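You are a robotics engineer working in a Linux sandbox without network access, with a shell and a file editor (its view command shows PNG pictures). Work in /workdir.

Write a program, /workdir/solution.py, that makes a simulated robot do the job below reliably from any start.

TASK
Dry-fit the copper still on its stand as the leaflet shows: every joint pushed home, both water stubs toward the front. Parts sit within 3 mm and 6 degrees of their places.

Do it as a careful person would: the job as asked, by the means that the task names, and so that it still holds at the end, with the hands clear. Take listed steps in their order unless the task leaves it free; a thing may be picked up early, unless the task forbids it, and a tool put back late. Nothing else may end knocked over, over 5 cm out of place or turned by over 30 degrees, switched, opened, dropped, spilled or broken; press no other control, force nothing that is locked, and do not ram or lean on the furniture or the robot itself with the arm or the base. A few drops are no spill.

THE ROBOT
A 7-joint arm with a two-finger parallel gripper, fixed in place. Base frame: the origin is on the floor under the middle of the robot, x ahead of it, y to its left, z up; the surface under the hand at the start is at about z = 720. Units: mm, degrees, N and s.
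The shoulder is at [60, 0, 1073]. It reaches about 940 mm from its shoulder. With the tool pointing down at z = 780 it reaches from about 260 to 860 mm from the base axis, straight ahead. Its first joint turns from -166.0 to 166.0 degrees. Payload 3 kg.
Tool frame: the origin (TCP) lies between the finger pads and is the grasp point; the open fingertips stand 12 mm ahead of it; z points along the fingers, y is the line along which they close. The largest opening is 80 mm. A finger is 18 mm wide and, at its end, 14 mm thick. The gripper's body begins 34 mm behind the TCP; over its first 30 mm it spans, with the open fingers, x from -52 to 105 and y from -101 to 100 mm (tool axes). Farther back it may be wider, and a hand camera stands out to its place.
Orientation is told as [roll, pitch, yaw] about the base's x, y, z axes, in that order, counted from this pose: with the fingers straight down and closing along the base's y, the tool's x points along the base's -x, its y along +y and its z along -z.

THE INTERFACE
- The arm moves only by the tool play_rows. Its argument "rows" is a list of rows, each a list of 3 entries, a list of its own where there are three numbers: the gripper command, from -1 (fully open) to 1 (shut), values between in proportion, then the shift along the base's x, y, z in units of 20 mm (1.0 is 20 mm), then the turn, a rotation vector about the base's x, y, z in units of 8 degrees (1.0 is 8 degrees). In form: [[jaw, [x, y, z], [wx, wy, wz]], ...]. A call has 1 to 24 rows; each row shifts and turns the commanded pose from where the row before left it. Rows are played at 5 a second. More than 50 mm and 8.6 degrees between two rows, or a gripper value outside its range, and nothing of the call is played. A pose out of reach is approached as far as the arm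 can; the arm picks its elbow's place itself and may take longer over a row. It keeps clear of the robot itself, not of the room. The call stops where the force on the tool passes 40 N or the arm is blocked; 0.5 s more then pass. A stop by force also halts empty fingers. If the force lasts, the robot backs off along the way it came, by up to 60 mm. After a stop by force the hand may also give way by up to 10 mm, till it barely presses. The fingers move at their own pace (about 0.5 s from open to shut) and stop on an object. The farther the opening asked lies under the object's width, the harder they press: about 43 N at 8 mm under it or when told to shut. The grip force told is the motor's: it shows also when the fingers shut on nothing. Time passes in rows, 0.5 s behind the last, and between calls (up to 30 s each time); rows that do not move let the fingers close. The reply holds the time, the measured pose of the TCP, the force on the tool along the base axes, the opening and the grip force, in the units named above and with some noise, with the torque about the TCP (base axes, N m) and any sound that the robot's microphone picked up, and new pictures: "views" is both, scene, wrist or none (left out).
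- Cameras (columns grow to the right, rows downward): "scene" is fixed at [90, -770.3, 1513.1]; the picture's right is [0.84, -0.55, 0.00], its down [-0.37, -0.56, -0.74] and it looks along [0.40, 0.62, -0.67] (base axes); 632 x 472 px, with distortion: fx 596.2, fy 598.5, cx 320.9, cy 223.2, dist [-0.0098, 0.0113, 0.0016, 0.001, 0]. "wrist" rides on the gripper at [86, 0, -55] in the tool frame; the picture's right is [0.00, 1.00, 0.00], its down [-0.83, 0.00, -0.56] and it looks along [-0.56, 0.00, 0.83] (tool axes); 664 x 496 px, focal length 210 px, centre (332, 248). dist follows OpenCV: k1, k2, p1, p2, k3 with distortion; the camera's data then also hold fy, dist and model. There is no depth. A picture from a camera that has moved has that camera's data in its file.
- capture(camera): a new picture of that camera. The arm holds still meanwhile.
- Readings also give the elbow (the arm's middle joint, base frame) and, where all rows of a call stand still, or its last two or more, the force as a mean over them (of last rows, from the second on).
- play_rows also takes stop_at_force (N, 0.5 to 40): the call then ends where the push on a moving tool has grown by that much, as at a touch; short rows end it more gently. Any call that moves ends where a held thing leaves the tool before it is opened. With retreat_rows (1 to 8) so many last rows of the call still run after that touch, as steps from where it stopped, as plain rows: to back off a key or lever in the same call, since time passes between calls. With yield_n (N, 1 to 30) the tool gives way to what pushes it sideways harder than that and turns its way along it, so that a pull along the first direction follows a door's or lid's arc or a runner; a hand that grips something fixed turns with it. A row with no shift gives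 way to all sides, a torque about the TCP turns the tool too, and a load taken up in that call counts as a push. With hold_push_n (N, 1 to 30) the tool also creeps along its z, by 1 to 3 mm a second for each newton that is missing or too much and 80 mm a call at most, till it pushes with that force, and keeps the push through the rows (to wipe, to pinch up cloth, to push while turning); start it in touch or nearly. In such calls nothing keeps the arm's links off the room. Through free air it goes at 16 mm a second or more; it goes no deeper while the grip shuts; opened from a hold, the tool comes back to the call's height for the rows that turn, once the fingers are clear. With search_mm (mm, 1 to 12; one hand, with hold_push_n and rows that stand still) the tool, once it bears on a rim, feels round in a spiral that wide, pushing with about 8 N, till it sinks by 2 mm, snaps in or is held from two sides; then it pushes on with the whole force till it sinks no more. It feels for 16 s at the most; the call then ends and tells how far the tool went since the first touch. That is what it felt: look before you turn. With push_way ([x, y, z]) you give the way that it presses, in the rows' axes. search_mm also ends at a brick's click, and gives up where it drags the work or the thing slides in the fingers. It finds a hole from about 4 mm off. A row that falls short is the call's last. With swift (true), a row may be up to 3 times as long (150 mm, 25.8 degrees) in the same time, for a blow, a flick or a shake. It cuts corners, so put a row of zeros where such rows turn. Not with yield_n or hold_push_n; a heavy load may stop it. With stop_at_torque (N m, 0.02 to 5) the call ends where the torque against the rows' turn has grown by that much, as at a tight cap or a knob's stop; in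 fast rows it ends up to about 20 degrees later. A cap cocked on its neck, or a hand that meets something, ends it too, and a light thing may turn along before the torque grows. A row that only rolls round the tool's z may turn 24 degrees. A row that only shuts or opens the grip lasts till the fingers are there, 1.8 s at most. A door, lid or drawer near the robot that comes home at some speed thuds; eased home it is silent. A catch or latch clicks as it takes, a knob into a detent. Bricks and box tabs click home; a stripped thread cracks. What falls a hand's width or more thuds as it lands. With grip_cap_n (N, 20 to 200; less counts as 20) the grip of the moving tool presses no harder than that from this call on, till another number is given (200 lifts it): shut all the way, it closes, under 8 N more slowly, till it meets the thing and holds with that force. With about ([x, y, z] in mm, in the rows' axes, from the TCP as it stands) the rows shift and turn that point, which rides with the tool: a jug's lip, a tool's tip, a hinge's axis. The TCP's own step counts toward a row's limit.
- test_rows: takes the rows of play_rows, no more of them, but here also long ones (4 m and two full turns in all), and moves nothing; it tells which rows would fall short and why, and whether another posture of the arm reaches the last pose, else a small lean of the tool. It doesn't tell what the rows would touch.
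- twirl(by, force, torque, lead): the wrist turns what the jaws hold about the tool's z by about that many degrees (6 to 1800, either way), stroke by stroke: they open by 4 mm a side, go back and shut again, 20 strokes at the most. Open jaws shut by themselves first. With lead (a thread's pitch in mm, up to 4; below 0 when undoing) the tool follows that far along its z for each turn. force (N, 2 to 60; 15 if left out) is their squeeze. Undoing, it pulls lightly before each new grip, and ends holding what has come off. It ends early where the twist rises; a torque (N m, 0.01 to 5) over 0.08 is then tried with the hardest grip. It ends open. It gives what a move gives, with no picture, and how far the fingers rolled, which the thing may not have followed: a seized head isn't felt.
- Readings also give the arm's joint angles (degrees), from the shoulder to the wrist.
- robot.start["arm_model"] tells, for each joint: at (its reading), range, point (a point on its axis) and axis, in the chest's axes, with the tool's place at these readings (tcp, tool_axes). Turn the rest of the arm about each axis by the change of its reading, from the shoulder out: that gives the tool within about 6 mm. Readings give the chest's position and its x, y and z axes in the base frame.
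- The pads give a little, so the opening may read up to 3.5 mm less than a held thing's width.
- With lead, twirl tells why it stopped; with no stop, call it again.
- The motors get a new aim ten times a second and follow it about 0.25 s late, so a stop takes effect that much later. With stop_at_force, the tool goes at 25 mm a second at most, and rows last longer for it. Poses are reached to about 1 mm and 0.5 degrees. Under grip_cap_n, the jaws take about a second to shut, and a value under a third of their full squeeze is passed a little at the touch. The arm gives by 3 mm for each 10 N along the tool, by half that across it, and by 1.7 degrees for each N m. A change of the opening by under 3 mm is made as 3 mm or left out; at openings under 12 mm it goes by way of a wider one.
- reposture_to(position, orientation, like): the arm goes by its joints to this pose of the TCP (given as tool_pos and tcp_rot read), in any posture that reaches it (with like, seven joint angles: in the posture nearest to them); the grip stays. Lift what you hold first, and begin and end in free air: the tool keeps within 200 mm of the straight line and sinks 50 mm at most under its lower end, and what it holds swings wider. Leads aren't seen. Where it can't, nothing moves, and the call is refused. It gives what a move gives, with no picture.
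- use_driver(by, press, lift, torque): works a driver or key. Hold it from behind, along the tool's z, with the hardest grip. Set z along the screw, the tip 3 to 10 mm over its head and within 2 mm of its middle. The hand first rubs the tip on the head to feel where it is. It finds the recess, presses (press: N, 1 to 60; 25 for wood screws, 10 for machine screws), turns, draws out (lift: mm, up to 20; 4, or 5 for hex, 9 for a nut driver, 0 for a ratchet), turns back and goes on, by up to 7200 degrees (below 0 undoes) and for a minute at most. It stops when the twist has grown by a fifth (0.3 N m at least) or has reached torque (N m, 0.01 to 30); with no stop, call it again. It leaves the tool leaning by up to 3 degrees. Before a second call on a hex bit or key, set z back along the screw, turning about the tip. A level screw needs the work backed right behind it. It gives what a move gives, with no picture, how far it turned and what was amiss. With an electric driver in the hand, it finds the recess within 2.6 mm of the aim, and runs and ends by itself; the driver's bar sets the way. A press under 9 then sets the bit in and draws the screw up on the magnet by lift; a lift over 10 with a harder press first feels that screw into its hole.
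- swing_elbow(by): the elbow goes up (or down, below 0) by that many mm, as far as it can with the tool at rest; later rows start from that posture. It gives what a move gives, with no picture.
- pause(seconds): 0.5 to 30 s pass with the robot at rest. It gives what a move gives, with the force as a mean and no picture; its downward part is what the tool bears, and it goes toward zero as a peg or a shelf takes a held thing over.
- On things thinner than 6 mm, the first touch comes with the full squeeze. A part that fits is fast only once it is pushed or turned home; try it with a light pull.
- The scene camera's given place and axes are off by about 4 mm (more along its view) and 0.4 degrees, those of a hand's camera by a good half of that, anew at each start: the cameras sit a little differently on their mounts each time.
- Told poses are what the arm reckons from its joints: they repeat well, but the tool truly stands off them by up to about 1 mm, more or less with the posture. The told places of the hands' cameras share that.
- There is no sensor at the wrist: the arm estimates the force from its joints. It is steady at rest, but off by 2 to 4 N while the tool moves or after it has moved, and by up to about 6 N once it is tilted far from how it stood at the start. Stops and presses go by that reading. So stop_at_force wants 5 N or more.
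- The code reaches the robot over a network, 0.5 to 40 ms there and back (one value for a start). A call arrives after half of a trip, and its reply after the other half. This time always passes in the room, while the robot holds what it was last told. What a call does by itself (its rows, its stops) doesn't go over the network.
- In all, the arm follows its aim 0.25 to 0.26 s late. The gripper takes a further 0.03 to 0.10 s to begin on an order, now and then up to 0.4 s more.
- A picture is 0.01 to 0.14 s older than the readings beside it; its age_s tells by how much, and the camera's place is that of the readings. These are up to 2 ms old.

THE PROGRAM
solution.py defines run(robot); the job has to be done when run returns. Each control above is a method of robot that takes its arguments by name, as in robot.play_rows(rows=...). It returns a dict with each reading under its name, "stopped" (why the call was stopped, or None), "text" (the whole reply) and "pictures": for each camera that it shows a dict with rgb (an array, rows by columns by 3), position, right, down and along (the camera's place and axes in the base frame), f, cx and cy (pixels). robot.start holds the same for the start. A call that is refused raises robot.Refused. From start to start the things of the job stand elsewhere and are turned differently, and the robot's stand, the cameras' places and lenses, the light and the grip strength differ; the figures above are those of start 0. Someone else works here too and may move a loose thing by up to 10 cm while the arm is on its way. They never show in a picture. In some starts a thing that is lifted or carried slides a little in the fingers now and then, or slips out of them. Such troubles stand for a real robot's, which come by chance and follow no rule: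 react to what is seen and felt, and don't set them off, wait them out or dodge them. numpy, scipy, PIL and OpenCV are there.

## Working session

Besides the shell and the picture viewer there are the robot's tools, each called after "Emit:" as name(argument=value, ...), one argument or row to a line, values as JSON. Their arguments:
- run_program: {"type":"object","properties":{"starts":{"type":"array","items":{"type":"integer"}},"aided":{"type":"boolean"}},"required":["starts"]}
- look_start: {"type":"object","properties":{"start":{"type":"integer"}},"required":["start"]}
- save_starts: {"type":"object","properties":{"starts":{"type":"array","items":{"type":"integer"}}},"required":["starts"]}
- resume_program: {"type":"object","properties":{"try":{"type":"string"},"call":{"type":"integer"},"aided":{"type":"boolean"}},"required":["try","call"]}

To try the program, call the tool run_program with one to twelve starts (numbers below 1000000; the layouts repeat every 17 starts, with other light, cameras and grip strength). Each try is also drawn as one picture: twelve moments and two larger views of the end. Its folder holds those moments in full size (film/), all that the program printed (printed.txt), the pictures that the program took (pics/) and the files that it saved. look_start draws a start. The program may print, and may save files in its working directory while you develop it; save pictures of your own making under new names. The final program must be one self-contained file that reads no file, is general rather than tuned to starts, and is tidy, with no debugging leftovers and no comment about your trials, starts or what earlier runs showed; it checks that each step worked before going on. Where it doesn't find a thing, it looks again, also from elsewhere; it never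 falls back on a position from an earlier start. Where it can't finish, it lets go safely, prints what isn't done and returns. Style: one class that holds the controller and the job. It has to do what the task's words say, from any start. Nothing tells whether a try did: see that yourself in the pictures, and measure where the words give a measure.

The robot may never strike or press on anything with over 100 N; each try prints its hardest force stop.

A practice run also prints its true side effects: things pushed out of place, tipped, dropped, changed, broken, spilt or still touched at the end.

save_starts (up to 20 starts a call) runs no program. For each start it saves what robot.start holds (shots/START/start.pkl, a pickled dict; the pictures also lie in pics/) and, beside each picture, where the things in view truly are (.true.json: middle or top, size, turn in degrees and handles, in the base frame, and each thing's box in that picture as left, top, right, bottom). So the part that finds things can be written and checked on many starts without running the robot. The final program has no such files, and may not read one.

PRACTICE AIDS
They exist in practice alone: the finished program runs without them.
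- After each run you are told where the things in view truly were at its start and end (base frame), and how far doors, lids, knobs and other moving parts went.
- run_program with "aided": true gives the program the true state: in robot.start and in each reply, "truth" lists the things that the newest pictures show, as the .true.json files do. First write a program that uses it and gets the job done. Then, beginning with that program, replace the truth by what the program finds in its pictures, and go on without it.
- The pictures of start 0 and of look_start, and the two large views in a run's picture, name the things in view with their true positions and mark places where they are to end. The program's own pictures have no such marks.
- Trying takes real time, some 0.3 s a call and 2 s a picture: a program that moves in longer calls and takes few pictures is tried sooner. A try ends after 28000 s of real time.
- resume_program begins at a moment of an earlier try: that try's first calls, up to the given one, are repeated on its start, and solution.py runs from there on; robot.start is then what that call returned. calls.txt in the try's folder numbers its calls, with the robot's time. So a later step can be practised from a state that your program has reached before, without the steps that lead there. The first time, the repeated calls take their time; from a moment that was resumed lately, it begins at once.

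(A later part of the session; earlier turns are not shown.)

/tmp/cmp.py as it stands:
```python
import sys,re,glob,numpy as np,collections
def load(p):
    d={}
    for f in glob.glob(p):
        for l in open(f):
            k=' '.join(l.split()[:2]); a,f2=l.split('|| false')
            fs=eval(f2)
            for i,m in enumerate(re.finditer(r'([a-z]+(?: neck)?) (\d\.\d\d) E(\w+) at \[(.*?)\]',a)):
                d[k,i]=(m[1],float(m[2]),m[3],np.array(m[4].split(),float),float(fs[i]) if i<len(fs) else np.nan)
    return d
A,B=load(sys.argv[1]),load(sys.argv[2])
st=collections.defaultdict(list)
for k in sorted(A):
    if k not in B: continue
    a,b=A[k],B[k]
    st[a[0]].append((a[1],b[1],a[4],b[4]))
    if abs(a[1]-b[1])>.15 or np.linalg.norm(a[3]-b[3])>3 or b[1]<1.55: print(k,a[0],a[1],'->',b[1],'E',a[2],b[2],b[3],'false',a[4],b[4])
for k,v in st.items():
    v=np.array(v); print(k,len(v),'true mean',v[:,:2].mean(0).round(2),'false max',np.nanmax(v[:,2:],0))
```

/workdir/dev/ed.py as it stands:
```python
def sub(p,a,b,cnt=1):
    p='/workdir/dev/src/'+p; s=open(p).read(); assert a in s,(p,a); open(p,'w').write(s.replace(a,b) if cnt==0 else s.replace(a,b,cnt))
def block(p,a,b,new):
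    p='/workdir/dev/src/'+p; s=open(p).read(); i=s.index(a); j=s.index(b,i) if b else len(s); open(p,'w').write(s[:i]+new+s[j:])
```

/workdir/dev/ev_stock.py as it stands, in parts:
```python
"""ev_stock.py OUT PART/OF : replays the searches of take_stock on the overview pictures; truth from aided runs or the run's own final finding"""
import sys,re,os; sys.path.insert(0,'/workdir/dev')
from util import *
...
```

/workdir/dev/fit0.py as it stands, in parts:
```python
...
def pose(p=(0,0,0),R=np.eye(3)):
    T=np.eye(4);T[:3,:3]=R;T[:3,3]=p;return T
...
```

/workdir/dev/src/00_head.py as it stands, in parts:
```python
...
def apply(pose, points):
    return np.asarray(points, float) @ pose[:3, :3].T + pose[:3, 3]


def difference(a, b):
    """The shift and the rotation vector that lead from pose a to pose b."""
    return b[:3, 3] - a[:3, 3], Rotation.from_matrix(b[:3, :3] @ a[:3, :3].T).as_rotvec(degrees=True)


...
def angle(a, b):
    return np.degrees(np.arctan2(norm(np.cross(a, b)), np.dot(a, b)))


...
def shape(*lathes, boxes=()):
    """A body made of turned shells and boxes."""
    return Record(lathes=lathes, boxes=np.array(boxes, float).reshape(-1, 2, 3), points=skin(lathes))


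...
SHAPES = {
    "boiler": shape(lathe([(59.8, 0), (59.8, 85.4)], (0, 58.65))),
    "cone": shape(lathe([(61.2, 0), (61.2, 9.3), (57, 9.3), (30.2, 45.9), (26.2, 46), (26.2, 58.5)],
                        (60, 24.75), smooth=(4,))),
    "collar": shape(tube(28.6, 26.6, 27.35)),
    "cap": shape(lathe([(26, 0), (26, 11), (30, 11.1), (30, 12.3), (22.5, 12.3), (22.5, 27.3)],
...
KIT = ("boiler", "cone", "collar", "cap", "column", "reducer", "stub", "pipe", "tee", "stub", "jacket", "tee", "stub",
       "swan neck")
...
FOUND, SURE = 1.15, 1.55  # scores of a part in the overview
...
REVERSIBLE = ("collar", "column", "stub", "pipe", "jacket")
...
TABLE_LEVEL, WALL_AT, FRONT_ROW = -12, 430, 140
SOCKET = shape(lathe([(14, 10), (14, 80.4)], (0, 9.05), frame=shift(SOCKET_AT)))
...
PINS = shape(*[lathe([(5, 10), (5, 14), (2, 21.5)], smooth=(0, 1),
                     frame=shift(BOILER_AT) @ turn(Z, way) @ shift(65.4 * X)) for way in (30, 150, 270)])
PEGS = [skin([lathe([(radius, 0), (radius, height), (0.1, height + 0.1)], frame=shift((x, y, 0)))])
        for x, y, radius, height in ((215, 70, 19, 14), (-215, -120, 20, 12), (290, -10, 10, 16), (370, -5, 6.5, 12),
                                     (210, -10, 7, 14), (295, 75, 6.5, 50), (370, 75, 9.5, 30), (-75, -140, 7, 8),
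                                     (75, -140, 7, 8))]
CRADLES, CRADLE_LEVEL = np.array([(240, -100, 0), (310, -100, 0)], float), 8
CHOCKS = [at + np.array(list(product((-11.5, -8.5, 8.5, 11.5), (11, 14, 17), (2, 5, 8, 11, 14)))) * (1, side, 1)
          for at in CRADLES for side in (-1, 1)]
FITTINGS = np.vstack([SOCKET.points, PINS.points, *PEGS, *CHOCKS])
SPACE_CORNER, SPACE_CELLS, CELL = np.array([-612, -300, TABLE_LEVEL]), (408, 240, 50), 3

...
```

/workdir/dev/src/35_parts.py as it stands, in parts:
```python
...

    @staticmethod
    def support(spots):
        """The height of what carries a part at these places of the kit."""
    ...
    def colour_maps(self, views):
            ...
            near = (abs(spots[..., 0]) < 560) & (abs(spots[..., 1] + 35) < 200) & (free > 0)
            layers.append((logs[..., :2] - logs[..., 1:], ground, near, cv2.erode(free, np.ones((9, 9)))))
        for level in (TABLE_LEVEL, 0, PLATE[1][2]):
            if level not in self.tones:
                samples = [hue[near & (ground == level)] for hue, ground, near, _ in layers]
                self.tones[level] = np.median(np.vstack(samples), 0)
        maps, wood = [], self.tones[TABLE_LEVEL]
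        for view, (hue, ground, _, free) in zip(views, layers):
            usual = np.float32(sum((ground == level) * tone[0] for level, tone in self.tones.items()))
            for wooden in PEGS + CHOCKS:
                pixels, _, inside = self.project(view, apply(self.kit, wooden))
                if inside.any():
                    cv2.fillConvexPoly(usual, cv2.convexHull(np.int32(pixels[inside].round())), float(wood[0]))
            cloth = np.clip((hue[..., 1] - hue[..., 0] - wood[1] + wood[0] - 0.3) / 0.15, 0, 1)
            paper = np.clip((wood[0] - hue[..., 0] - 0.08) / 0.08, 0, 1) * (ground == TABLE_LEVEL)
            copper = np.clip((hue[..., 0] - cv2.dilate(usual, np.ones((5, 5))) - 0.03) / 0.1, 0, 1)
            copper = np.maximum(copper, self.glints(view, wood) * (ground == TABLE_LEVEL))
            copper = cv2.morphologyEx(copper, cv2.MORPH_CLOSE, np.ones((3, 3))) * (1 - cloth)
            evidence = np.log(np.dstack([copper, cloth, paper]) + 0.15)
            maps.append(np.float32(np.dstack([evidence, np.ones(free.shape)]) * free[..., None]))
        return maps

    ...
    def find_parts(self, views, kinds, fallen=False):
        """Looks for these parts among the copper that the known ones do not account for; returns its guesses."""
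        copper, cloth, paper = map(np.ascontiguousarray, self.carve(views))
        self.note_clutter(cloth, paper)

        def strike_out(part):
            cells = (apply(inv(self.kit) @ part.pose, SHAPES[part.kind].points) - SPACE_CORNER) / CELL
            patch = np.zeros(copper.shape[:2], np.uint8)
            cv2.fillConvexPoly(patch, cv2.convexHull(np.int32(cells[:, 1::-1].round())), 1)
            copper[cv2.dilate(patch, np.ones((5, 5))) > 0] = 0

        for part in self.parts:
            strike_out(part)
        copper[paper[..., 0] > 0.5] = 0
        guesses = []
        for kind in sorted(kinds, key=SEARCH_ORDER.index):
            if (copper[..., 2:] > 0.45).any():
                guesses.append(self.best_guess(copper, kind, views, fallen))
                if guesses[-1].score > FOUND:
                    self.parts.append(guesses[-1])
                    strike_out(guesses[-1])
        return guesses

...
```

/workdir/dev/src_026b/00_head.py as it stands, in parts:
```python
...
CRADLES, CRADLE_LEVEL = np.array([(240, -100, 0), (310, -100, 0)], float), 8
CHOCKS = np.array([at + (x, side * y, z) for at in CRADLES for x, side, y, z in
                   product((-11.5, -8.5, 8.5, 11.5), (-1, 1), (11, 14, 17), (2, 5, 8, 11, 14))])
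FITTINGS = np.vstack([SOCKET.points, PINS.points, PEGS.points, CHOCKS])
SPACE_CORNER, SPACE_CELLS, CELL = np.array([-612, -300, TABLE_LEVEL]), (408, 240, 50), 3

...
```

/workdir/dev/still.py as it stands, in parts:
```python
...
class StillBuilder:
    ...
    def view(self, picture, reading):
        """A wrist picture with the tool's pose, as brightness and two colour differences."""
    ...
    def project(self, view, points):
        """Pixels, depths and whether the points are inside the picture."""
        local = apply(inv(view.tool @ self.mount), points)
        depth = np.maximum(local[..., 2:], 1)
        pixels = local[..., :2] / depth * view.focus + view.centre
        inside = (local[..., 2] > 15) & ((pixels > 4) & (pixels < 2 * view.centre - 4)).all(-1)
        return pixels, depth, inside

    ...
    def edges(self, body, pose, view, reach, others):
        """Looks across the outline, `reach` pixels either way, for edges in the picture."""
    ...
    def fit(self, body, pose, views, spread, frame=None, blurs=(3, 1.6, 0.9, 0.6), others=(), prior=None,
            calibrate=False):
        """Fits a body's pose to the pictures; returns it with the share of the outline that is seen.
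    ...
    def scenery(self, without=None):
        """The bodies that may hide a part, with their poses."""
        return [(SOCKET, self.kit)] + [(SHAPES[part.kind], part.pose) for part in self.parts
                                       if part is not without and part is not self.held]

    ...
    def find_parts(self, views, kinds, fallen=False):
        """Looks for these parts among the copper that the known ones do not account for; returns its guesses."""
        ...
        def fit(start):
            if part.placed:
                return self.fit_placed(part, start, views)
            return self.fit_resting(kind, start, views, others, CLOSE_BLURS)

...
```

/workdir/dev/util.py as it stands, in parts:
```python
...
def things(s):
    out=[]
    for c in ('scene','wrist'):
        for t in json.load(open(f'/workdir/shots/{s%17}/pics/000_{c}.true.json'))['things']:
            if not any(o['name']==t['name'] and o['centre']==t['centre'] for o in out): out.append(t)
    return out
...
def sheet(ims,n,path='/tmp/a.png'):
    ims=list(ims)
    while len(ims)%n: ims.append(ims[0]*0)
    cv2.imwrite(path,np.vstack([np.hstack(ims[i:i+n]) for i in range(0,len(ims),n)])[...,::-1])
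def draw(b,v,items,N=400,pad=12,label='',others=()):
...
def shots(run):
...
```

```bash
cd /workdir; cat > /tmp/e.py <<'E'
import sys; sys.path.insert(0,'/workdir/dev')
from ed import *
block('00_head.py','CHOCKS = [','SPACE_CORNER, SPACE_CELLS','''CHOCKS = np.array([at + (x, side * y, z) for at in CRADLES for x, side, y, z in
                   product((-11.5, -8.5, 8.5, 11.5), (-1, 1), (11, 14, 17), (2, 5, 8, 11, 14))])
FITTINGS = np.vstack([SOCKET.points, PINS.points, *PEGS, CHOCKS])
''')
block('35_parts.py','            usual = np.float32(','            evidence = np.log','''            usual = cv2.dilate(sum((ground == level) * tone[0] for level, tone in self.tones.items()), np.ones((5, 5)))
            cloth = np.clip((hue[..., 1] - hue[..., 0] - wood[1] + wood[0] - 0.3) / 0.15, 0, 1)
            paper = np.clip((wood[0] - hue[..., 0] - 0.08) / 0.08, 0, 1) * (ground == TABLE_LEVEL)
            on_ground, on_wood = (np.clip((hue[..., 0] - tone - 0.03) / 0.1, 0, 1) for tone in (usual, wood[0]))
            copper = np.max([on_wood, on_ground * (1 - 0.6 * self.peg_mask(view)),
                             self.glints(view, wood) * (ground == TABLE_LEVEL) * (cv2.blur(paper, (21, 21)) < 0.25)], 0)
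            copper = cv2.morphologyEx(copper, cv2.MORPH_CLOSE, np.ones((3, 3))) * (1 - cloth)
''')
sub('35_parts.py','''    @staticmethod
    def glints(''','''    def peg_mask(self, view):
        """Where a picture may show the board's wooden pegs."""
        mask = np.zeros(view.rgb.shape[:2], np.uint8)
        for peg in PEGS:
            pixels, _, inside = self.project(view, apply(self.kit, peg))
            if inside.any():
                cv2.fillConvexPoly(mask, cv2.convexHull(np.int32(pixels[inside].round())), 1)
        return cv2.dilate(mask, np.ones((3, 3)))

    @staticmethod
    def glints(''')
sub('35_parts.py','''        copper[paper[..., 0] > 0.5] = 0
''','''        copper[cv2.morphologyEx(np.uint8(paper[..., 0] > 0.5), cv2.MORPH_CLOSE, np.ones((15, 15))) > 0] = 0
''')
E
python3 /tmp/e.py; python3 dev/mk.py; export OMP_NUM_THREADS=1 OPENBLAS_NUM_THREADS=1; python3 dev/ev_stock.py /tmp/new0.txt 0/2 & python3 dev/ev_stock.py /tmp/new1.txt 1/2; wait;python3 /tmp/cmp.py '/tmp/old?.txt' '/tmp/new?.txt'
```

```text
Still running in the background as job /tmp/bash_jobs.1000/2d16ba03cb9e (pid 10039).
```

```bash
cat /tmp/bash_jobs.1000/2d16ba03cb9e/std*
```

```text
('019_start103 124', 1) reducer 1.21 -> 1.25 E 3 3 [-178.   95.   23.] false 0.66 0.83
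('019_start103 124', 2) column 1.26 -> 1.25 E 25 25 [-116.   56.   30.] false 0.67 0.79
('019_start116 13', 0) tee 1.46 -> 1.66 E 3 3 [232. 114.  30.] false 1.32 1.32
('019_start118 13', 0) stub 1.53 -> 1.53 E 3 3 [ 241. -100.   16.] false 1.04 0.74
('020_start121 98', 0) pipe 1.47 -> 1.76 E 1 1 [ 85. 185.  -5.] false 0.66 0.61
('020_start122 143', 0) swan neck 0.83 -> 0.82 E 789 1030 [-164.  231.   24.] false nan nan
('020_start122 158', 0) swan neck 0.84 -> 0.8 E 786 1017 [-158.  233.   10.] false nan nan
('020_start122 81', 0) tee 1.88 -> 1.7 E 2 2 [217. -11.  29.] false 0.96 0.83
('020_start124 97', 0) jacket 1.42 -> 1.5 E 0 0 [268. 337.  -1.] false 0.61 0.61
('020_start126 163', 0) swan neck 0.85 -> 0.78 E 901 999 [-164.  240.   10.] false nan nan
('020_start126 199', 0) swan neck 0.84 -> 0.79 E 902 992 [-163.  223.   16.] false nan nan
('020_start128 173', 0) swan neck 1.44 -> 1.69 E 1 1 [-105. -204.    1.] false 0.88 0.75
('020_start128 69', 0) swan neck 1.57 -> 1.81 E 1 2 [-110. -255.   -2.] false 0.73 0.65
('020_start130 119', 0) tee 2.05 -> 1.87 E 1 1 [215. -16.  29.] false 1.01 0.94
('020_start131 13', 0) column 1.54 -> 1.54 E 3 3 [183.  94.  41.] false 0.63 0.58
('020_start131 204', 0) swan neck 1.47 -> 1.69 E 1 1 [  27. -189.   12.] false 0.83 0.81
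('020_start132 187', 0) swan neck 1.37 -> 1.37 E 1 1 [ -5. -93.  12.] false 0.8 0.75
('020_start132 199', 0) swan neck 1.41 -> 1.42 E 7 7 [ -6. -92.   6.] false 0.76 0.7
('020_start132 76', 0) column 1.04 -> 1.05 E 6 8 [173. 151.  10.] false nan nan
('021_start133 13', 1) tee 1.34 -> 1.49 E 1 1 [232. 114.  30.] false 1.14 1.3
('025_start141 171', 0) swan neck 1.35 -> 1.35 E 3 3 [ 13. -60.  16.] false 0.76 0.79
('025_start141 202', 0) swan neck 1.47 -> 1.48 E 4 4 [-337.  -69.   12.] false 0.8 0.71
('025_start142 124', 0) tee 1.41 -> 1.67 E 1 1 [333. 179.   0.] false 1.01 0.87
('025_start148 13', 0) swan neck 1.48 -> 1.67 E 2 2 [  27. -190.   14.] false 0.69 0.7
('025_start148 13', 1) column 1.32 -> 1.32 E 1 1 [183.  94.  41.] false 0.57 0.54
('026_start153 125', 0) tee 1.57 -> 1.76 E nan nan [427. 135.   0.] false 1.07 1.04
('026_start155 13', 0) tee 1.51 -> 1.76 E nan nan [448. -19.  18.] false 1.09 0.9
('026_start160 43', 0) cone 1.47 -> 1.53 E nan nan [-152.  148.   26.] false 0.62 0.63
('026_start162 114', 0) tee 1.13 -> 1.3 E 229 11 [434.  42.   5.] false nan 0.83
('026_start162 129', 0) tee 1.08 -> 1.49 E 679 1 [443.  47.   2.] false nan 1.01
cap 12 true mean [1.99 1.99] false max [0.97 1.01]
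reducer 8 true mean [1.83 1.83] false max [0.96 0.95]
column 13 true mean [1.7  1.72] false max [0.86 0.83]
pipe 7 true mean [1.94 1.9 ] false max [1. 1.]
collar 9 true mean [1.89 1.89] false max [0.86 0.88]
jacket 10 true mean [1.8  1.81] false max [0.83 0.83]
stub 17 true mean [1.84 1.84] false max [1.54 1.52]
tee 26 true mean [1.64 1.71] false max [1.32 1.32]
boiler 5 true mean [1.84 1.84] false max [0.48 0.48]
swan neck 20 true mean [1.45 1.5 ] false max [0.98 1.  ]
cone 7 true mean [1.77 1.8 ] false max [0.62 0.71]
```

```bash
cd /workdir; grep stub /tmp/new?.txt | cut -d: -f2 | sort | cut -c1-150; cat > /tmp/fs.py <<'E'
import sys,re,os; sys.path.insert(0,'/workdir/dev')
from util import *
for name,N in (('020_start129',123),('020_start125',196),('025_start150',131),('020_start121',154),('020_start127',108)):
    b,at,S=shots(name); views=[at(i) for i in range(N-9,N)]; at(N-1); b.held=None
    b.parts=[p for p in b.parts if not p.doubted]
    for k in range(3):
        g=b.find_parts(views,['stub'])[0]
        print(name,round(g.score,2),np.round(apply(inv(b.kit)@g.pose,23*Z)),round(g.pose[2,2],2), round(b.fit(SHAPES['stub'],g.pose,views,(.1,.1,.1,.1,.1,.1),blurs=(.6,),others=b.scenery(g))[1],2))
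E
python3 /tmp/fs.py
```

```text
019_start103 97 jacket 1.90 E0 at [384.  70.  60.] | stub 1.83 E1 at [383. -10.  23.] | tee 1.91 E1 at [229. -13.  29.] | tee 1.86 E1 at [ 396. -108. 
019_start107 31 stub 1.90 E1 at [ 240. -100.   16.] || false ['0.91']
019_start116 151 stub 1.65 E1 at [ 19. -33.  18.] || false ['0.74']
019_start116 160 stub 1.74 E1 at [ 18. -33.  18.] || false ['0.84']
019_start118 13 stub 1.53 E3 at [ 241. -100.   16.] || false ['0.74']
020_start121 154 stub 2.06 E1 at [  75. -119.    8.] || false ['0.99']
020_start125 196 stub 1.94 E1 at [  61. -129.    8.] || false ['1.03']
020_start126 110 stub 1.90 E1 at [356. -15.  23.] || false ['0.84']
020_start127 108 stub 1.80 E2 at [240. -97.  16.] || false ['0.85']
020_start127 157 stub 1.83 E1 at [310. -99.  16.] || false ['0.98']
020_start129 123 stub 2.07 E1 at [ 310. -101.   16.] || false ['1.14']
020_start130 91 stub 2.21 E0 at [351. -49.  24.] || false ['0.82']
020_start131 115 stub 1.79 E0 at [ 240. -100.   16.] || false ['0.97']
020_start132 165 stub 1.62 E1 at [ 310. -100.   16.] || false ['0.94']
025_start141 34 stub 1.75 E0 at [ 310. -100.   16.] || false ['0.82']
025_start150 131 stub 1.92 E1 at [ 241. -108.   16.] || false ['1.12']
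026_start159 92 stub 1.80 Enan at [368. -40.  23.] || false ['0.98']
020_start129 2.07 [ 310. -101.   16.] 0.0 0.64
020_start129 1.14 [-157.  246.   11.] 1.0 0.5
020_start129 1.14 [-157.  246.   11.] 1.0 0.5
020_start125 1.94 [  61. -129.    8.] -0.0 0.6
020_start125 1.03 [-188.  231.   11.] 1.0 0.4
020_start125 1.03 [-188.  231.   11.] 1.0 0.4
025_start150 1.92 [ 241. -108.   16.] -0.0 0.6
025_start150 1.12 [-194.  214.   11.] 1.0 0.37
025_start150 1.12 [-194.  214.   11.] 1.0 0.37
020_start121 2.06 [  75. -119.    8.] -0.0 0.62
020_start121 0.99 [296.  77.  24.] 1.0 0.38
020_start121 0.99 [296.  77.  24.] 1.0 0.38
020_start127 1.8 [240. -97.  16.] 0.0 0.55
020_start127 0.85 [-142.  219.   11.] 1.0 0.27
020_start127 0.85 [-142.  219.   11.] 1.0 0.27
```

```bash
cd /workdir; cat dev/src/50_handle.py
```

```text
    # ---------------------------------------------------------------- measuring closely

    @staticmethod
    def surface(part):
        return apply(part.pose, SHAPES[part.kind].points[::7])

    @staticmethod
    def top(part):
        """The upper end of a standing part's axis."""
        return apply(part.pose, (part.pose[2, 2] > 0) * SHAPES[part.kind].points[:, 2].max() * Z)

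    def fit_placed(self, part, pose, views, askew=False):
        """Fits a part of the still, which stands straight or, if `askew`, may be caught on a rim."""
        body, others = SHAPES[part.kind], self.scenery(part)
        if part.kind == "pipe":
            frame = shift(apply(self.kit, SOCKET_AT + 40.3 * Z))
            standing = frame @ turn(Z, bearing(self.kit[:3, 0]))
            fits = [self.fit(PIPE_TOP, start, views, (0.001, 0.001, 1, 2, 2, 0.001), frame, (9, *CLOSE_BLURS), others)
                    for start in (standing, shift(standing[:3, 3] - pose[:3, 3]) @ pose)]
            return max(fits, key=lambda fit: fit[1])
        lean = 6 if askew else {"tee": 1.5, "jacket": 1, "swan neck": 1.5}.get(part.kind, 0.1)
        frame = shift(apply(pose, body.points.mean(0))) @ turn(Z, bearing(pose[:3, 0 if part.kind in KEYED else 2]))
        if abs(pose[2, 2]) < 0.5:
            spread = (2, 2, 2, 0.001, 3, 8)
        else:
            spread = (2, 2, 2, 0.2 if part.kind == "swan neck" else lean, lean, 8 if part.kind in KEYED else 0.001)
        return max((self.fit(body, pose, views, spread, frame, CLOSE_BLURS[first:], others) for first in (0, 2)),
                   key=lambda fit: fit[1])

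    def measure(self, part, views):
        """Fits a known part to close pictures; tells how much of its outline is where it should be."""
        kind, others = part.kind, self.scenery(part)

        def fit(start):
            if part.placed:
                return self.fit_placed(part, start, views)
            return self.fit_resting(kind, start, views, others, CLOSE_BLURS)

        pose, quality = self.best_turned(kind, part.pose, views, others, fit)
        if self.upset and not part.placed and quality < CLEAR:
            pose, quality = self.fit_leaning(kind, part.pose, views, others, (pose, quality))
        self.say("measure", part.kind, quality, *difference(part.pose, pose), part=(part.kind, pose))  #D
        if quality > SEEN:
            part.pose = pose
        return quality

    def find_seam(self, boiler, views):
        """Turns the boiler's frame to its row of rivets or, if the pictures do not show it, to the next side to try."""
        frames = [boiler.pose @ turn(Z, degrees) for degrees in range(360)]
        rivets, outward = np.array([apply(frame, RIVETS) for frame in frames]), np.array(frames)[:, None, :3, 0]
        spots = weights = 0
        for view in views:
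            light = np.log(view.rgb.mean(2) + 10)
            fine, coarse = (cv2.GaussianBlur(light, (0, 0), blur) for blur in (0.9, 2))
            dots = cv2.GaussianBlur(abs(fine - coarse), (0, 0), 1)
            pixels, _, seen = self.project(view, rivets)
            rays = (view.tool @ self.mount)[:3, 3] - rivets
            seen &= ((rays * outward).sum(2) > 0.3 * norm(rays, axis=2))
            seen &= ~self.behind_hand(view, rivets.reshape(-1, 3)).reshape(seen.shape)
            spots += seen * np.log(cv2.remap(dots, np.float32(pixels), None, cv2.INTER_LINEAR) + 1e-3)
            weights += seen
        score = np.where(weights.sum(1) >= 3, spots.sum(1) / np.maximum(weights.sum(1), 1), np.nan)
        if np.isfinite(score).any() and np.nanmax(score) > np.nanmedian(score) + 0.85:
            boiler.pose = frames[np.nanargmax(score)]
        else:
            boiler.pose = boiler.pose @ turn(Z, bearing(self.kit[:3, 1]) - bearing(boiler.pose[:3, 0]) + 60)
        self.say("seam", np.nanmax(score) - np.nanmedian(score), bearing(boiler.pose[:3, 0]) + 90, part=("boiler", boiler.pose))  #D

    def is_gone(self, part, views, within=380):
        """Whether the pictures show a part's place well, and the part is not there."""
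        body, others, telling = SHAPES[part.kind], self.scenery(part), []
        middle = self.surface(part).mean(0)
        for view in views:
            eye = (view.tool @ self.mount)[:3, 3]
            found = norm(eye - middle) < within and self.edges(body, part.pose, view, 3, others)
            if found and found.share > 0.6:
                telling.append(view)
        if not telling:
            return False
        quality = self.fit(body, part.pose, telling, (1, 1, 0.5, 0.1, 0.1, 0.1), None, (1.6, 0.9, 0.6), others)[1]
        if quality < 0.36: self.say("is_gone?", part.kind, quality, len(telling))  #D
        return quality < GONE

    def fit_in_hand(self, pose, views, spread, blurs=(2, 1.2, 0.8, 0.6), frame=np.eye(4)):
        """Fits the held part in the tool's frame; tells the share and the number of outline points that are seen."""
        body = SHAPES[self.held.kind]
        riding = [Record(**vars(view) | dict(tool=np.eye(4), held=[])) for view in views]
        pose, quality = self.fit(body, pose, riding, spread, frame, blurs)
        found = self.edges(body, pose, riding[0], 2, ())
        return Record(pose=pose, quality=quality, count=quality * len(found.points) if found else 0)

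    def follow_slide(self, views, least=1.0):
        """Takes over the held part's new place in the hand, if it has clearly slid by more than `least` mm."""
        part, look, down = self.held, self.held.look, -self.tool[2, :3] * (1, 0, 1)
        kept = self.fit_in_hand(look.pose, views, (0.1,) * 6)
        self.say("held", part.kind, look.quality, kept.quality)  #D
        if kept.quality > 0.8 * look.quality:
            return
        fits = []
        for spread, slides in ((SLIDING, [shift(far * down) for far in (0, 5, 11, -5)]),
                               (SWINGING, [turn(Y, degrees) for degrees in (0, -9, 9)])):
            fits += [self.fit_in_hand(slide @ look.pose, views, spread, blurs)
                     for slide, blurs in product(slides, (CLOSE_BLURS[2:], (8, *CLOSE_BLURS)))]
            best = max(fits, key=lambda fit: fit.count * (1 - norm(difference(look.pose, fit.pose)) / 100))
            if best.quality > 0.88 * look.quality:
                break
        slide, points = best.pose @ inv(look.pose), apply(look.pose, SHAPES[part.kind].points)
        visible = (apply(slide, points) - points) @ SIGHT_LINE[:3, :3] * (1, 1, 0.25)
        if best.count > 1.2 * kept.count and best.quality > SEEN and norm(visible, axis=1).max() > least:
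            part.in_hand, part.look = slide @ part.in_hand, best
            self.say("SLID", best.quality, *difference(np.eye(4), slide))  #D

    # ---------------------------------------------------------------- picking up and setting down

    def probe(self, *poses, force, pace=0.8):
        """Feels its way along poses; tells whether it got there without meeting that much force."""
        return self.play(self.paced(poses, pace), rest=1, stop_at_force=force)

    def has_room(self, poses, opening, cloud):
        """Whether the hand can go through these poses without touching anything."""
        hand = np.concatenate([HAND_BOXES, self.finger_boxes(opening)])
        passed = self.follow(self.joints, self.line(self.tool, *poses))
        return (all(self.gap(pose, hand, cloud) > 0 for pose in poses)
                and passed is not None and self.arm_gap(passed, cloud).min() > 0)

    def grip(self, part, plan):
        """Measures a part from close by and shuts the fingers on it."""
        part.pose, hold = plan.pose, plan.hold
        self.opening = hold.opening
        self.tried.append(plan.pick.corners[1])
        self.travel(plan.pick.joints)
        grip = inv(part.pose) @ plan.pick.corners[1]
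        views = self.look_across(self.surface(part))
        part.doubted = self.measure(part, views) < SEEN
        for other in self.parts:
            if other is not part and not other.placed and not other.renewed and self.is_gone(other, views):
                other.doubted = True
        if any(other.doubted for other in self.parts):
            raise Setback("a part is no longer where it was")
        cloud, sweep = self.obstacles(without=[part]), self.finger_boxes(hold.opening, hold.width)
        shifted = [shift(along * Z) @ grip for along in (-1, 1, -2, 2)]
        grip = max([grip] + [other for other in shifted if self.clears_part(part.kind, other, hold)],
                   key=lambda grip: min(1.2, self.gap(part.pose @ grip, sweep, cloud)))
        tool = part.pose @ grip
        if not self.has_room([tool @ shift(-30 * Z), tool], hold.opening, cloud):
            raise Setback(f"no room for the hand at the {part.kind}")
        self.settle(tool @ shift(-30 * Z))
        part.doubted = True
        if not self.probe(tool, force=8, pace=5):
            raise Setback(f"the fingers met something on the way to the {part.kind}")
        self.settle(tool)
        self.set_fingers(0)
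        self.say("gripped", self.reading["width"], hold.width, *difference(tool, self.tool))  #D
        if abs(self.reading["width"] - hold.width) > 3.5 or self.reading["width"] < 1:
            raise Setback(f"the fingers did not shut well on the {part.kind}")
        step, spin = difference(np.eye(4), inv(self.tool) @ tool)
        part.in_hand = moved(np.eye(4), step * (1, 0, 1), spin * Y) @ inv(grip)
        part.look = Record(pose=part.in_hand, quality=0.55)
        self.held, part.width, part.doubted = part, self.reading["width"], False
        part.opening, self.tried = hold.opening, self.tried[:-1]

    def pick(self, part, plan):
        """Grips a part, notes how it looks in the hand and lifts it."""
        self.grip(part, plan)
        views = [self.snap()]
        self.follow_slide(views, least=2)
        part.look = self.fit_in_hand(part.in_hand, views, (0.5, 0.3, 0.5, 0.5, 0.5, 0.5))
        self.glide(shift(LIFTS.get(part.kind, 35) * Z) @ self.aim, pace=8)

    def let_go(self):
        """Opens the fingers and draws the hand back."""
        part, self.held = self.held, None
        part.pose = self.tool @ part.in_hand
        self.set_fingers(part.opening)
        self.glide(self.aim @ shift(-HOVER * Z), pace=12)

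    def swing(self, goal, lift=1.5):
        """Lifts the held part a little and turns it about its own origin to the goal's bearing."""
        part = self.held
        start = self.aim @ part.in_hand
        goal = shift((start[2, 3] - goal[2, 3]) * Z) @ goal
        arc = [shift(lift * Z) @ between(start, goal, share) for share in np.linspace(0, 1, 12)]
        self.glide(*arc @ inv(part.in_hand), pace=8)

    def twist(self, part, degrees):
        """Turns a loose standing part about its own axis, if the hand can."""
        goal = part.pose @ turn(Z, degrees)
        plan = self.plan_nudge(part, goal)
        if plan:
            self.grip(part, plan)
            self.swing(shift(part.pose[:3, 3] - goal[:3, 3]) @ goal)
            self.probe(shift(-2 * Z) @ self.aim, force=6)
            self.let_go()

    def shove(self, part):
        """Pushes a part that the hand cannot grip to where there is more room."""
        way, part.doubted, self.upset = self.plan_shove(part), True, True
        if not way:
            raise Setback(f"no way to get at the {part.kind}")
        _, start, end = way.corners
        self.opening = 0
        self.tried.append(start)
        self.travel(way.joints)
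        self.say("shove", *difference(start, end))  #D
        if self.probe(start, force=8, pace=5):
            self.probe(end, force=8, pace=4)
        self.glide(self.aim @ shift(-HOVER * Z), pace=12)
        part.pose = shift(end[:3, 3] - start[:3, 3]) @ part.pose

    def set_down(self, rests):
        """Puts the held part on a free place of the board, resting in one of these ways or else as it hangs."""
        part, cloud = self.held, self.obstacles()
        hold = Record(pose=inv(part.in_hand), width=part.width, opening=part.opening)
        hanging = inv(self.kit) @ self.tool @ part.in_hand
        for rest, above in [*product(rests, (0, 6)), *product([hanging], (6, 20, 45))]:
            for seat in self.free_seats(part, rest, above)[:25]:
                ways = self.ways_to_place(seat, hold, self.spins(part.kind, seat.pose), cloud)
                for way in sorted(ways.values(), key=lambda way: way.cost)[:3]:
                    self.work_out(way, cloud)
                    if np.isfinite(way.cost):
                        self.travel(way.joints)
                        self.follow_slide([self.snap()])
                        tool = way.corners[1] @ inv(hold.pose) @ inv(part.in_hand)
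                        self.settle(shift(25 * Z) @ tool)
                        self.probe(shift(-(6 + above) * Z) @ tool, force=6, pace=2)
                        self.let_go()
                        part.pose, part.doubted = self.steadied(part.kind, part.pose), rest is hanging
                        return
        raise Setback(f"no place to put the {part.kind} down")

    # ---------------------------------------------------------------- making the joints

    def height(self, tool, out):
        """How far the tool is from a pose, against the way in."""
        return np.dot(self.tool[:3, 3] - tool[:3, 3], out)

    def line_up(self, index, spin):
        """Measures a step's seat and the held part; returns the seat and the tool's pose there."""
        seat, part = self.seat(index), self.held
        views = self.look_across(self.mouth(seat))
        for base in seat.bases:
            self.measure(base, views)
        self.follow_slide(views)
        part.in_hand = self.fit_in_hand(part.in_hand, views, (0.2, 0.2, 0.01, 0.02, 0.02, 0.02), frame=SIGHT_LINE).pose
        seat = self.seat(index)
        tool = seat.pose @ turn(Z, spin) @ inv(part.in_hand)
        way_in = [shift(far * seat.out) @ tool for far in (seat.gates[0], 2)]
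        if not self.has_room(way_in, part.width, self.obstacles()):
            raise Setback(f"the {part.kind} has to be gripped anew")
        return seat, tool

    def enter(self, tool, out, gate, hops, guess=np.zeros(3), pivot=None):
        """Feels for the way past a rim `gate` mm before the seat; returns the tool's seat in line with it.

        The part's foot is tried at places round the guess: shifted there, or swung there about a pivot.
        """
        across = np.linalg.svd([out])[2][1:]
        for hop in hops:
            aside = guess + 0.7 * (hop @ across)
            if pivot is None:
                trial = shift(aside) @ tool
            else:
                hinge = apply(tool @ self.held.in_hand, pivot * Z)
                trial = turn(np.degrees(np.cross(aside, out)) / pivot, about=hinge) @ tool
            self.settle(shift(out * (gate + 2.5)) @ trial, within=0.5)
            self.probe(shift(out * (gate - 5)) @ trial, force=8, pace=1)
            self.say("enter", gate, aside, self.height(trial, out), (self.tool[:3, 3] - trial[:3, 3]) @ across.T)  #D
            if self.height(trial, out) < gate - 2.7:
                return trial
            self.play([shift(2.5 * out) @ self.aim])
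        return None

    def push_home(self, tool, out):
        """Slides the held part to its seat and presses it on."""
        if self.height(tool, out) > 4:
            self.probe(shift(2 * out) @ tool, force=10, pace=5)
        for force in (12, 22):
            self.probe(shift(-12 * out) @ tool, force=force, pace=1 if self.height(tool, out) < 20 else 3)
            self.say("push", force, self.height(tool, out), bool(self.reading["stopped"]))  #D
            if self.height(tool, out) < 1.5:
                return

    def start_lowering(self, seat, tool, attempt):
        """Gets a part that goes on from above past its first rim."""
        entered = self.enter(tool, seat.out, seat.gates[0], HOPS[:(7, 19, 37)[attempt]])
        if entered is None or seat.index > RISER:
            return None if entered is None else tool
        drift = (apply(self.kit, BOILER_AT) - seat.pose[:3, 3]) * (1, 1, 0)
        return shift(drift * min(1, 0.8 / (norm(drift) + 1e-9))) @ entered

    def finish_lowering(self, seat, tool):
        """Takes a part down its guide, past the rim of a loose part on the pipe if there is one, and home."""
        if len(seat.gates) > 1 and self.height(tool, seat.out) > 6:
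            gate = seat.gates[1]
            guess = self.top(seat.bases[1]) - seat.pose[:3, 3] - gate * seat.out
            guess *= min(1, 2.2 / norm(guess))
            if not self.probe(shift((gate + 3) * seat.out) @ tool, force=10, pace=5):
                self.probe(shift((gate + 3) * seat.out) @ tool, force=20, pace=3)
            stuck = self.height(tool, seat.out) > gate + 10
            if stuck or self.enter(tool, seat.out, gate, HOPS[:19], guess, 51 if seat.keyed else None) is None:
                self.probe(shift(gate * seat.out) @ tool, force=8)
                return
        self.push_home(tool, seat.out)

    def give(self, seat):
        """How far a tee yields to a push on its branch, as the pipe rocks in its socket."""
        return 0.042 * (seat.pose[2, 3] - self.fitted[PIPE].pose[2, 3])

    def start_plugging(self, seat, tool, attempt):
        """Gets a water stub into its tee, which gives way and can turn."""
        trial = shift(0.5 * (HOPS[attempt] @ seat.pose[:3, :2].T)) @ tool
        self.settle(shift(seat.out * (seat.gates[0] + 2.5)) @ trial, within=0.5)
        self.probe(shift((1.5 - self.give(seat)) * seat.out) @ trial, force=7, pace=1)
        self.say("plug", attempt, self.height(tool, seat.out), self.give(seat), bool(self.reading["stopped"]))  #D
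        return tool if self.height(tool, seat.out) < (seat.gates[0] - self.give(seat)) / 2 else None

    def finish_plugging(self, seat, tool):
        """Turns the tee to the front by its stub, pushes the stub home and levers the upper tee upright."""
        front = -self.kit[:3, 1]
        axis = apply(seat.bases[0].pose, BRANCH[:3, 3])
        middle = np.r_[apply(self.kit, SOCKET_AT)[:2], axis[2]]
        square = shift(middle - axis) @ aligning(seat.out, front, axis) @ tool
        self.glide(tool, square, pace=1.5)
        self.probe(shift(-(self.give(seat) + 1) * front) @ square, force=9, pace=1)
        self.say("pushed", self.height(square, front), bool(self.reading["stopped"]))  #D
        if seat.index == UPPER_STUB:
            lifted, eased = (turn(np.cross(front, Z), up, about=middle + 21 * front) @ square for up in (10, -3))
            self.glide(shift(self.height(square, front) * front) @ lifted, pace=3)
            self.glide(shift(0.5 * front + 0.7 * Z) @ lifted, pace=1, rest=2)
            self.glide(shift(0.3 * front) @ eased, pace=1, rest=1)

    def dipped(self, seat, tool):
        """The tool's pose with the swan neck's pipe end lower than its riser end."""
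        return turn(seat.pose[:3, 1], 3, about=apply(seat.pose, SWAN_ENDS[1])) @ tool

    def start_bridging(self, seat, tool, attempt):
        """Sets one end of the swan neck on the pipe, which can rock."""
        lean = (self.top(seat.bases[1]) - apply(seat.pose, SWAN_ENDS[1])) * (1, 1, 0)
        caught = self.enter(self.dipped(seat, tool), Z, seat.gates[0], HOPS[:(7, 19, 37)[attempt]], lean)
        return None if caught is None else tool

    def finish_bridging(self, seat, tool):
        """Draws the pipe upright, lowers the other end over the riser and presses both on."""
        level = shift((seat.gates[0] - 5) * Z)
        for hop in HOPS[:7]:
            trial = shift(0.7 * np.r_[hop, 0]) @ tool
            self.settle(level @ self.dipped(seat, trial), within=0.5)
            self.probe(level @ trial, force=6, pace=0.5)
            off = difference(level @ trial, self.tool)
            self.say("levelled", hop, *off, bool(self.reading["stopped"]))  #D
            if off[0][2] < 1 and abs(off[1] @ seat.pose[:3, 1]) < 0.7:
                break
        self.push_home(trial, Z)

    def method(self, index):
        """How a step's joint is begun and finished, and how often it is tried."""
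        if index in WATER_STUBS:
            return self.start_plugging, self.finish_plugging, 7
        if index == SWAN_NECK:
            return self.start_bridging, self.finish_bridging, 3
        return self.start_lowering, self.finish_lowering, 3

    def place(self, index, plan):
        """Carries the held part to its seat and makes the joint; looks anew after each miss."""
        start, finish, attempts = self.method(index)
        self.tried.append(plan.place.corners[1])
        self.travel(plan.place.joints)
        stand_off = self.aim
        for attempt in range(attempts):
            seat, tool = self.line_up(index, plan.spin)
            entered = start(seat, tool, attempt)
            if entered is not None:
                self.fitted[index], self.held.placed = self.held, True
                finish(seat, entered)
                self.let_go()
                return
            self.glide(shift(10 * seat.out) @ self.aim, stand_off, pace=5)
        raise Setback(f"the {self.held.kind} did not find its joint")

    def reseat(self, index):
        """Grips a part that is already in its place again, turns it to the front and pushes it home."""
        part, seat = self.fitted[index], self.seat(index)
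        goal = seat.pose if seat.keyed or index == BOILER else spun_like(seat.pose, part.pose)
        plan = self.plan_nudge(part, goal) or self.plan_nudge(part, goal := between(part.pose, goal, 0.5))
        if not plan:
            raise Setback(f"no way to grip the {part.kind} again")
        self.grip(part, plan)
        if index not in WATER_STUBS:
            self.swing(goal)
        self.method(index)[1](seat, goal @ inv(part.in_hand))
        self.let_go()
```

```bash
cd /workdir; cat > dev/ev_survey.py <<'E'
"""ev_survey.py PART/OF : replays the first search of recorded runs and compares with what the run found"""
import sys,re,os; sys.path.insert(0,'/workdir/dev')
from util import *
k,n=map(int,sys.argv[1].split('/'))
runs=[r for r in sorted(glob.glob('/workdir/runs/02[156]_start*')+glob.glob('/workdir/runs/020_start*')) if os.path.exists(r+'/shots.pkl')]
def centre(p):
    q=SHAPES[p.kind].points;return apply(p.pose,(q.min(0)+q.max(0))/2)
for r in runs[k::n]:
    name=os.path.basename(r); b,at,S=shots(name)
    if len(S)<12: continue
    views=[at(i) for i in range(9)]; at(9); old=b.parts; b.parts=[]
    if not old: continue
    G=b.find_parts(views,KIT); o=[]
    for g in G:
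        m=min([p for p in old if p.kind==g.kind],key=lambda p:norm(centre(p)-centre(g)),default=None)
        if m is None: o.append(f'{g.kind} NEW {g.score:.2f}'); continue
        e=norm(centre(m)-centre(g)); a=angle(m.pose[:3,2],g.pose[:3,2]); a=min(a,180-a) if g.kind in REVERSIBLE else a
        if g.kind=='tee': a=norm(difference(m.pose,g.pose)[1])
        if e>2 or a>4 or g.score<SURE or m.score<SURE: o.append(f'{g.kind} {m.score:.2f}->{g.score:.2f} d{e:.0f} a{a:.0f}')
    print(name,len(b.parts),' | '.join(o),flush=True)
E
export OMP_NUM_THREADS=1 OPENBLAS_NUM_THREADS=1; python3 dev/ev_survey.py 0/2 > /tmp/s0.txt 2>&1 & python3 dev/ev_survey.py 1/2 > /tmp/s1.txt 2>&1; wait; sort /tmp/s[01].txt; head -12 runs/026_start163/log.txt | cut -c1-200
```

```text
020_start121 14 
020_start122 14 
020_start123 14 
020_start124 14 stub 1.99->2.42 d698 a90
020_start125 14 
020_start126 14 
020_start127 14 
020_start128 14 
020_start129 14 
020_start130 14 
020_start131 14 column 1.48->1.48 d0 a0
020_start132 14 
021_start133 14 column 1.45->1.56 d0 a0 | tee 1.34->1.49 d0 a0
021_start134 14 
021_start135 14 
021_start136 14 tee 1.50->1.62 d0 a0
021_start137 14 
021_start138 14 
021_start139 14 
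025_start141 14 
025_start142 14 
025_start143 14 
025_start144 14 
025_start145 14 
025_start146 14 
025_start147 14 
025_start148 14 swan neck 1.48->1.67 d0 a0 | column 1.25->1.25 d0 a0 | tee 1.69->1.52 d0 a0
025_start149 14 column 1.55->1.61 d0 a0
025_start150 14 
025_start151 14 tee 1.51->1.60 d0 a0
025_start152 14 
026_start153 14 
026_start154 14 
026_start155 14 swan neck 1.83->1.61 d8 a5 | tee 1.51->1.76 d0 a0
026_start156 14 
026_start157 14 
026_start158 14 stub 1.69->1.85 d695 a90
026_start159 14 tee 1.52->1.60 d0 a0
026_start160 14 
026_start161 14 
026_start162 14 
026_start164 14 column 1.71->1.53 d0 a0 | tee 1.69->1.54 d0 a0
[31 34s 39r v9] kit 0.32 F [ 1. -0.  0.]
[31 34s 39r v9] SETBACK  the stand was not found F [ 1. -0.  0.]
[65 70s 99r v19] kit 0.73 F [-0.  0. -0.]
[86 118s 227r v23] calibrated 0.77 [-0.07 -0.45  2.29] [ 0. -0.  0.] [ 0.66 -0.38 -1.73] [-0.04 -0.01  0.05] [452.55 325.35 731.88] F [-1.  1.  0.]
[86 118s 227r v23] found boiler 1.83 F [-1.  1.  0.]
[86 118s 227r v23] found cone 2.15 F [-1.  1.  0.]
[86 118s 227r v23] found swan neck 1.73 F [-1.  1.  0.]
[86 118s 227r v23] found cap 2.11 F [-1.  1.  0.]
[86 118s 227r v23] found reducer 2.13 F [-1.  1.  0.]
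[86 118s 227r v23] found collar 1.95 F [-1.  1.  0.]
[86 118s 227r v23] found column 1.80 F [-1.  1.  0.]
[86 118s 227r v23] found pipe 2.01 F [-1.  1.  0.]
```

```bash
cd /workdir; grep -n "found stub\|stock" runs/026_start158/log.txt runs/020_start124/log.txt | cut -c1-200; grep -n "swan" runs/026_start155/log.txt | cut -c1-200; cat > /tmp/s.py <<'E'
import sys,re,os; sys.path.insert(0,'/workdir/dev')
from util import *
def centre(p):
    q=SHAPES[p.kind].points;return apply(inv(b.kit)@p.pose,(q.min(0)+q.max(0))/2)
for name,kind in (('026_start158','stub'),('020_start124','stub'),('026_start155','swan neck')):
    b,at,S=shots(name); views=[at(i) for i in range(9)]; at(9); old=b.parts; b.parts=[]
    print(name,len(old),[(round(p.score,2),centre(p).round(),round(angle(p.pose[:3,2],Z),1)) for p in old if p.kind==kind])
    G=b.find_parts(views,KIT)
    print('   ',[(round(p.score,2),centre(p).round(),round(angle(p.pose[:3,2],Z),1)) for p in G if p.kind==kind])
    at(len(S)-1 if kind=='stub' else 20)
    if kind!='stub': print([(t['centre'],t['tilt']) for t in things(155) if 'swan' in t['name']], centre([p for p in b.parts if p.kind==kind][0]))
E
python3 /tmp/s.py
```

```text
runs/026_start158/log.txt:12:[53 80s 179r v13] found stub 1.80 F [ 1.  0. -0.]
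runs/026_start158/log.txt:13:[53 80s 179r v13] found stub 1.69 F [ 1.  0. -0.]
runs/026_start158/log.txt:14:[53 80s 179r v13] found stub 1.67 F [ 1.  0. -0.]
runs/020_start124/log.txt:12:[50 72s 119r v13] found stub 2.23 | est-true [-0.05 -0.62  0.4 ] yaw 154.0/-45 tilt 0/0.0 F [-1.  0.  0.]
runs/020_start124/log.txt:13:[50 72s 119r v13] found stub 1.99 | est-true [ 0.62  0.23 -0.4 ] yaw -45.0/-45 tilt 90/90.0 F [-1.  0.  0.]
runs/020_start124/log.txt:14:[50 72s 119r v13] found stub 1.93 | est-true [ 0.07 -0.41 -0.26] yaw -45.0/-45 tilt 90/90.0 F [-1.  0.  0.]
runs/020_start124/log.txt:128:[465 691s 1173r v97] stock: gone ['jacket'] found [('jacket', 1.42)] F [-2.  0. -0.]
runs/020_start124/log.txt:134:[505 764s 1397r v109] stock: gone ['jacket'] found [('jacket', 1.68)] F [-2. -0. -1.]
runs/020_start124/log.txt:140:[536 824s 1668r v118] stock: gone ['jacket'] found [('jacket', 1.55)] F [-2. -0. -1.]
runs/020_start124/log.txt:146:[566 882s 1860r v127] stock: gone ['jacket'] found [('jacket', 1.56)] F [-2.  2. -1.]
runs/020_start124/log.txt:152:[597 941s 2083r v136] stock: gone ['jacket'] found [('jacket', 1.68)] F [-2. -0. -1.]
runs/020_start124/log.txt:158:[628 1000s 2317r v145] stock: gone ['jacket'] found [('jacket', 1.57)] F [-3.  1.  0.]
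runs/020_start124/log.txt:164:[658 1058s 2486r v154] stock: gone ['jacket'] found [('jacket', 1.56)] F [-2.  1. -1.]
5:[46 73s 158r v13] found swan neck 1.83 F [ 0. -0.  0.]
174:[623 972s 1740r v119] plan swan neck 1.82 [ 1.04 -1.63 30.6 ] [-0.26  0.41 -0.88] 180 F [-1. -2. -3.]
175:[632 988s 1757r v121] measure swan neck 0.68 [ 0.95  0.09 -0.02] [-0.    0.   -0.05] F [-0. -0. -2.]
177:[637 993s 1767r v122] held swan neck 0.55 0.66 F [-1. -0. -0.]
180:[646 1010s 1795r v124] held swan neck 0.68 0.68 F [ 1.  1. -2.]
184:[659 1028s 1847r v126] inspect swan neck [0.69 0.67 0.4  0.62] [-0.12 -0.16  0.33] [ -0.15  -0.01 179.92] F [-0.  0. -2.]
026_start158 14 [(np.float64(1.8), array([344., -48.,  24.]), np.float64(0.0)), (np.float64(1.69), array([ 240., -100.,   16.]), np.float64(90.0)), (np.float64(1.67), array([ 310., -100.,   16.]), np.float64(90.0))]
    [(np.float64(1.85), array([-414.,  133.,   11.]), np.float64(0.0)), (np.float64(1.8), array([344., -48.,  24.]), np.float64(0.0)), (np.float64(1.7), array([ 240., -100.,   16.]), np.float64(90.0))]
020_start124 14 [(np.float64(2.23), array([344., -48.,  24.]), np.float64(0.0)), (np.float64(1.99), array([ 240., -100.,   16.]), np.float64(90.0)), (np.float64(1.93), array([ 310., -100.,   16.]), np.float64(90.0))]
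    [(np.float64(2.42), array([-418.,  133.,   11.]), np.float64(0.0)), (np.float64(2.23), array([344., -48.,  24.]), np.float64(0.0)), (np.float64(1.99), array([ 240., -100.,   16.]), np.float64(90.0))]
026_start155 14 [(np.float64(1.83), array([ -36., -145.,   18.]), np.float64(0.0))]
    [(np.float64(1.61), array([ -35., -146.,   26.]), np.float64(5.4))]
[([329.0, 385.0, 749.0], 0)] [ -35.61 -145.49   18.21]
```

```bash
cd /workdir; cat > /tmp/s.py <<'E'
import sys,re,os; sys.path.insert(0,'/workdir/dev')
from util import *
def centre(p):
    q=SHAPES[p.kind].points;return apply(inv(b.kit)@p.pose,(q.min(0)+q.max(0))/2)
name='020_start124'
b,at,S=shots(name); views=[at(i) for i in range(9)]; at(9); old=b.parts; b.parts=[]
G=b.find_parts(views,KIT)
for p in G: print(p.kind,round(p.score,2),centre(p).round())
g=[p for p in G if p.kind=='stub'][0]
for v in views:
    f=b.edges(SHAPES['stub'],g.pose,v,3,b.scenery(g)); print(f and (len(f.points),f.share))
sheet([draw(b,v,[(SHAPES['stub'],g.pose)],pad=50) for v in views],5)
E
python3 /tmp/s.py
```

```text
boiler 1.87 [-369.   73.   44.]
cone 2.02 [-428.  -97.   29.]
swan neck 2.12 [  -3. -194.   13.]
cap 2.15 [-215.  -30.   14.]
reducer 2.09 [-243. -153.   34.]
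collar 2.03 [-215.   65.   14.]
column 1.93 [215.  70.  41.]
pipe 1.99 [295.  75. 137.]
jacket 2.02 [370.  75.  61.]
stub 2.42 [-418.  133.   11.]
stub 2.23 [344. -48.  24.]
stub 1.99 [ 240. -100.   16.]
tee 1.91 [395. -31.  30.]
tee 1.99 [217. -10.  29.]
None
None
None
None
(12, np.float64(0.3157894736842105))
(7, np.float64(0.16666666666666666))
None
(7, np.float64(0.20588235294117646))
None
```

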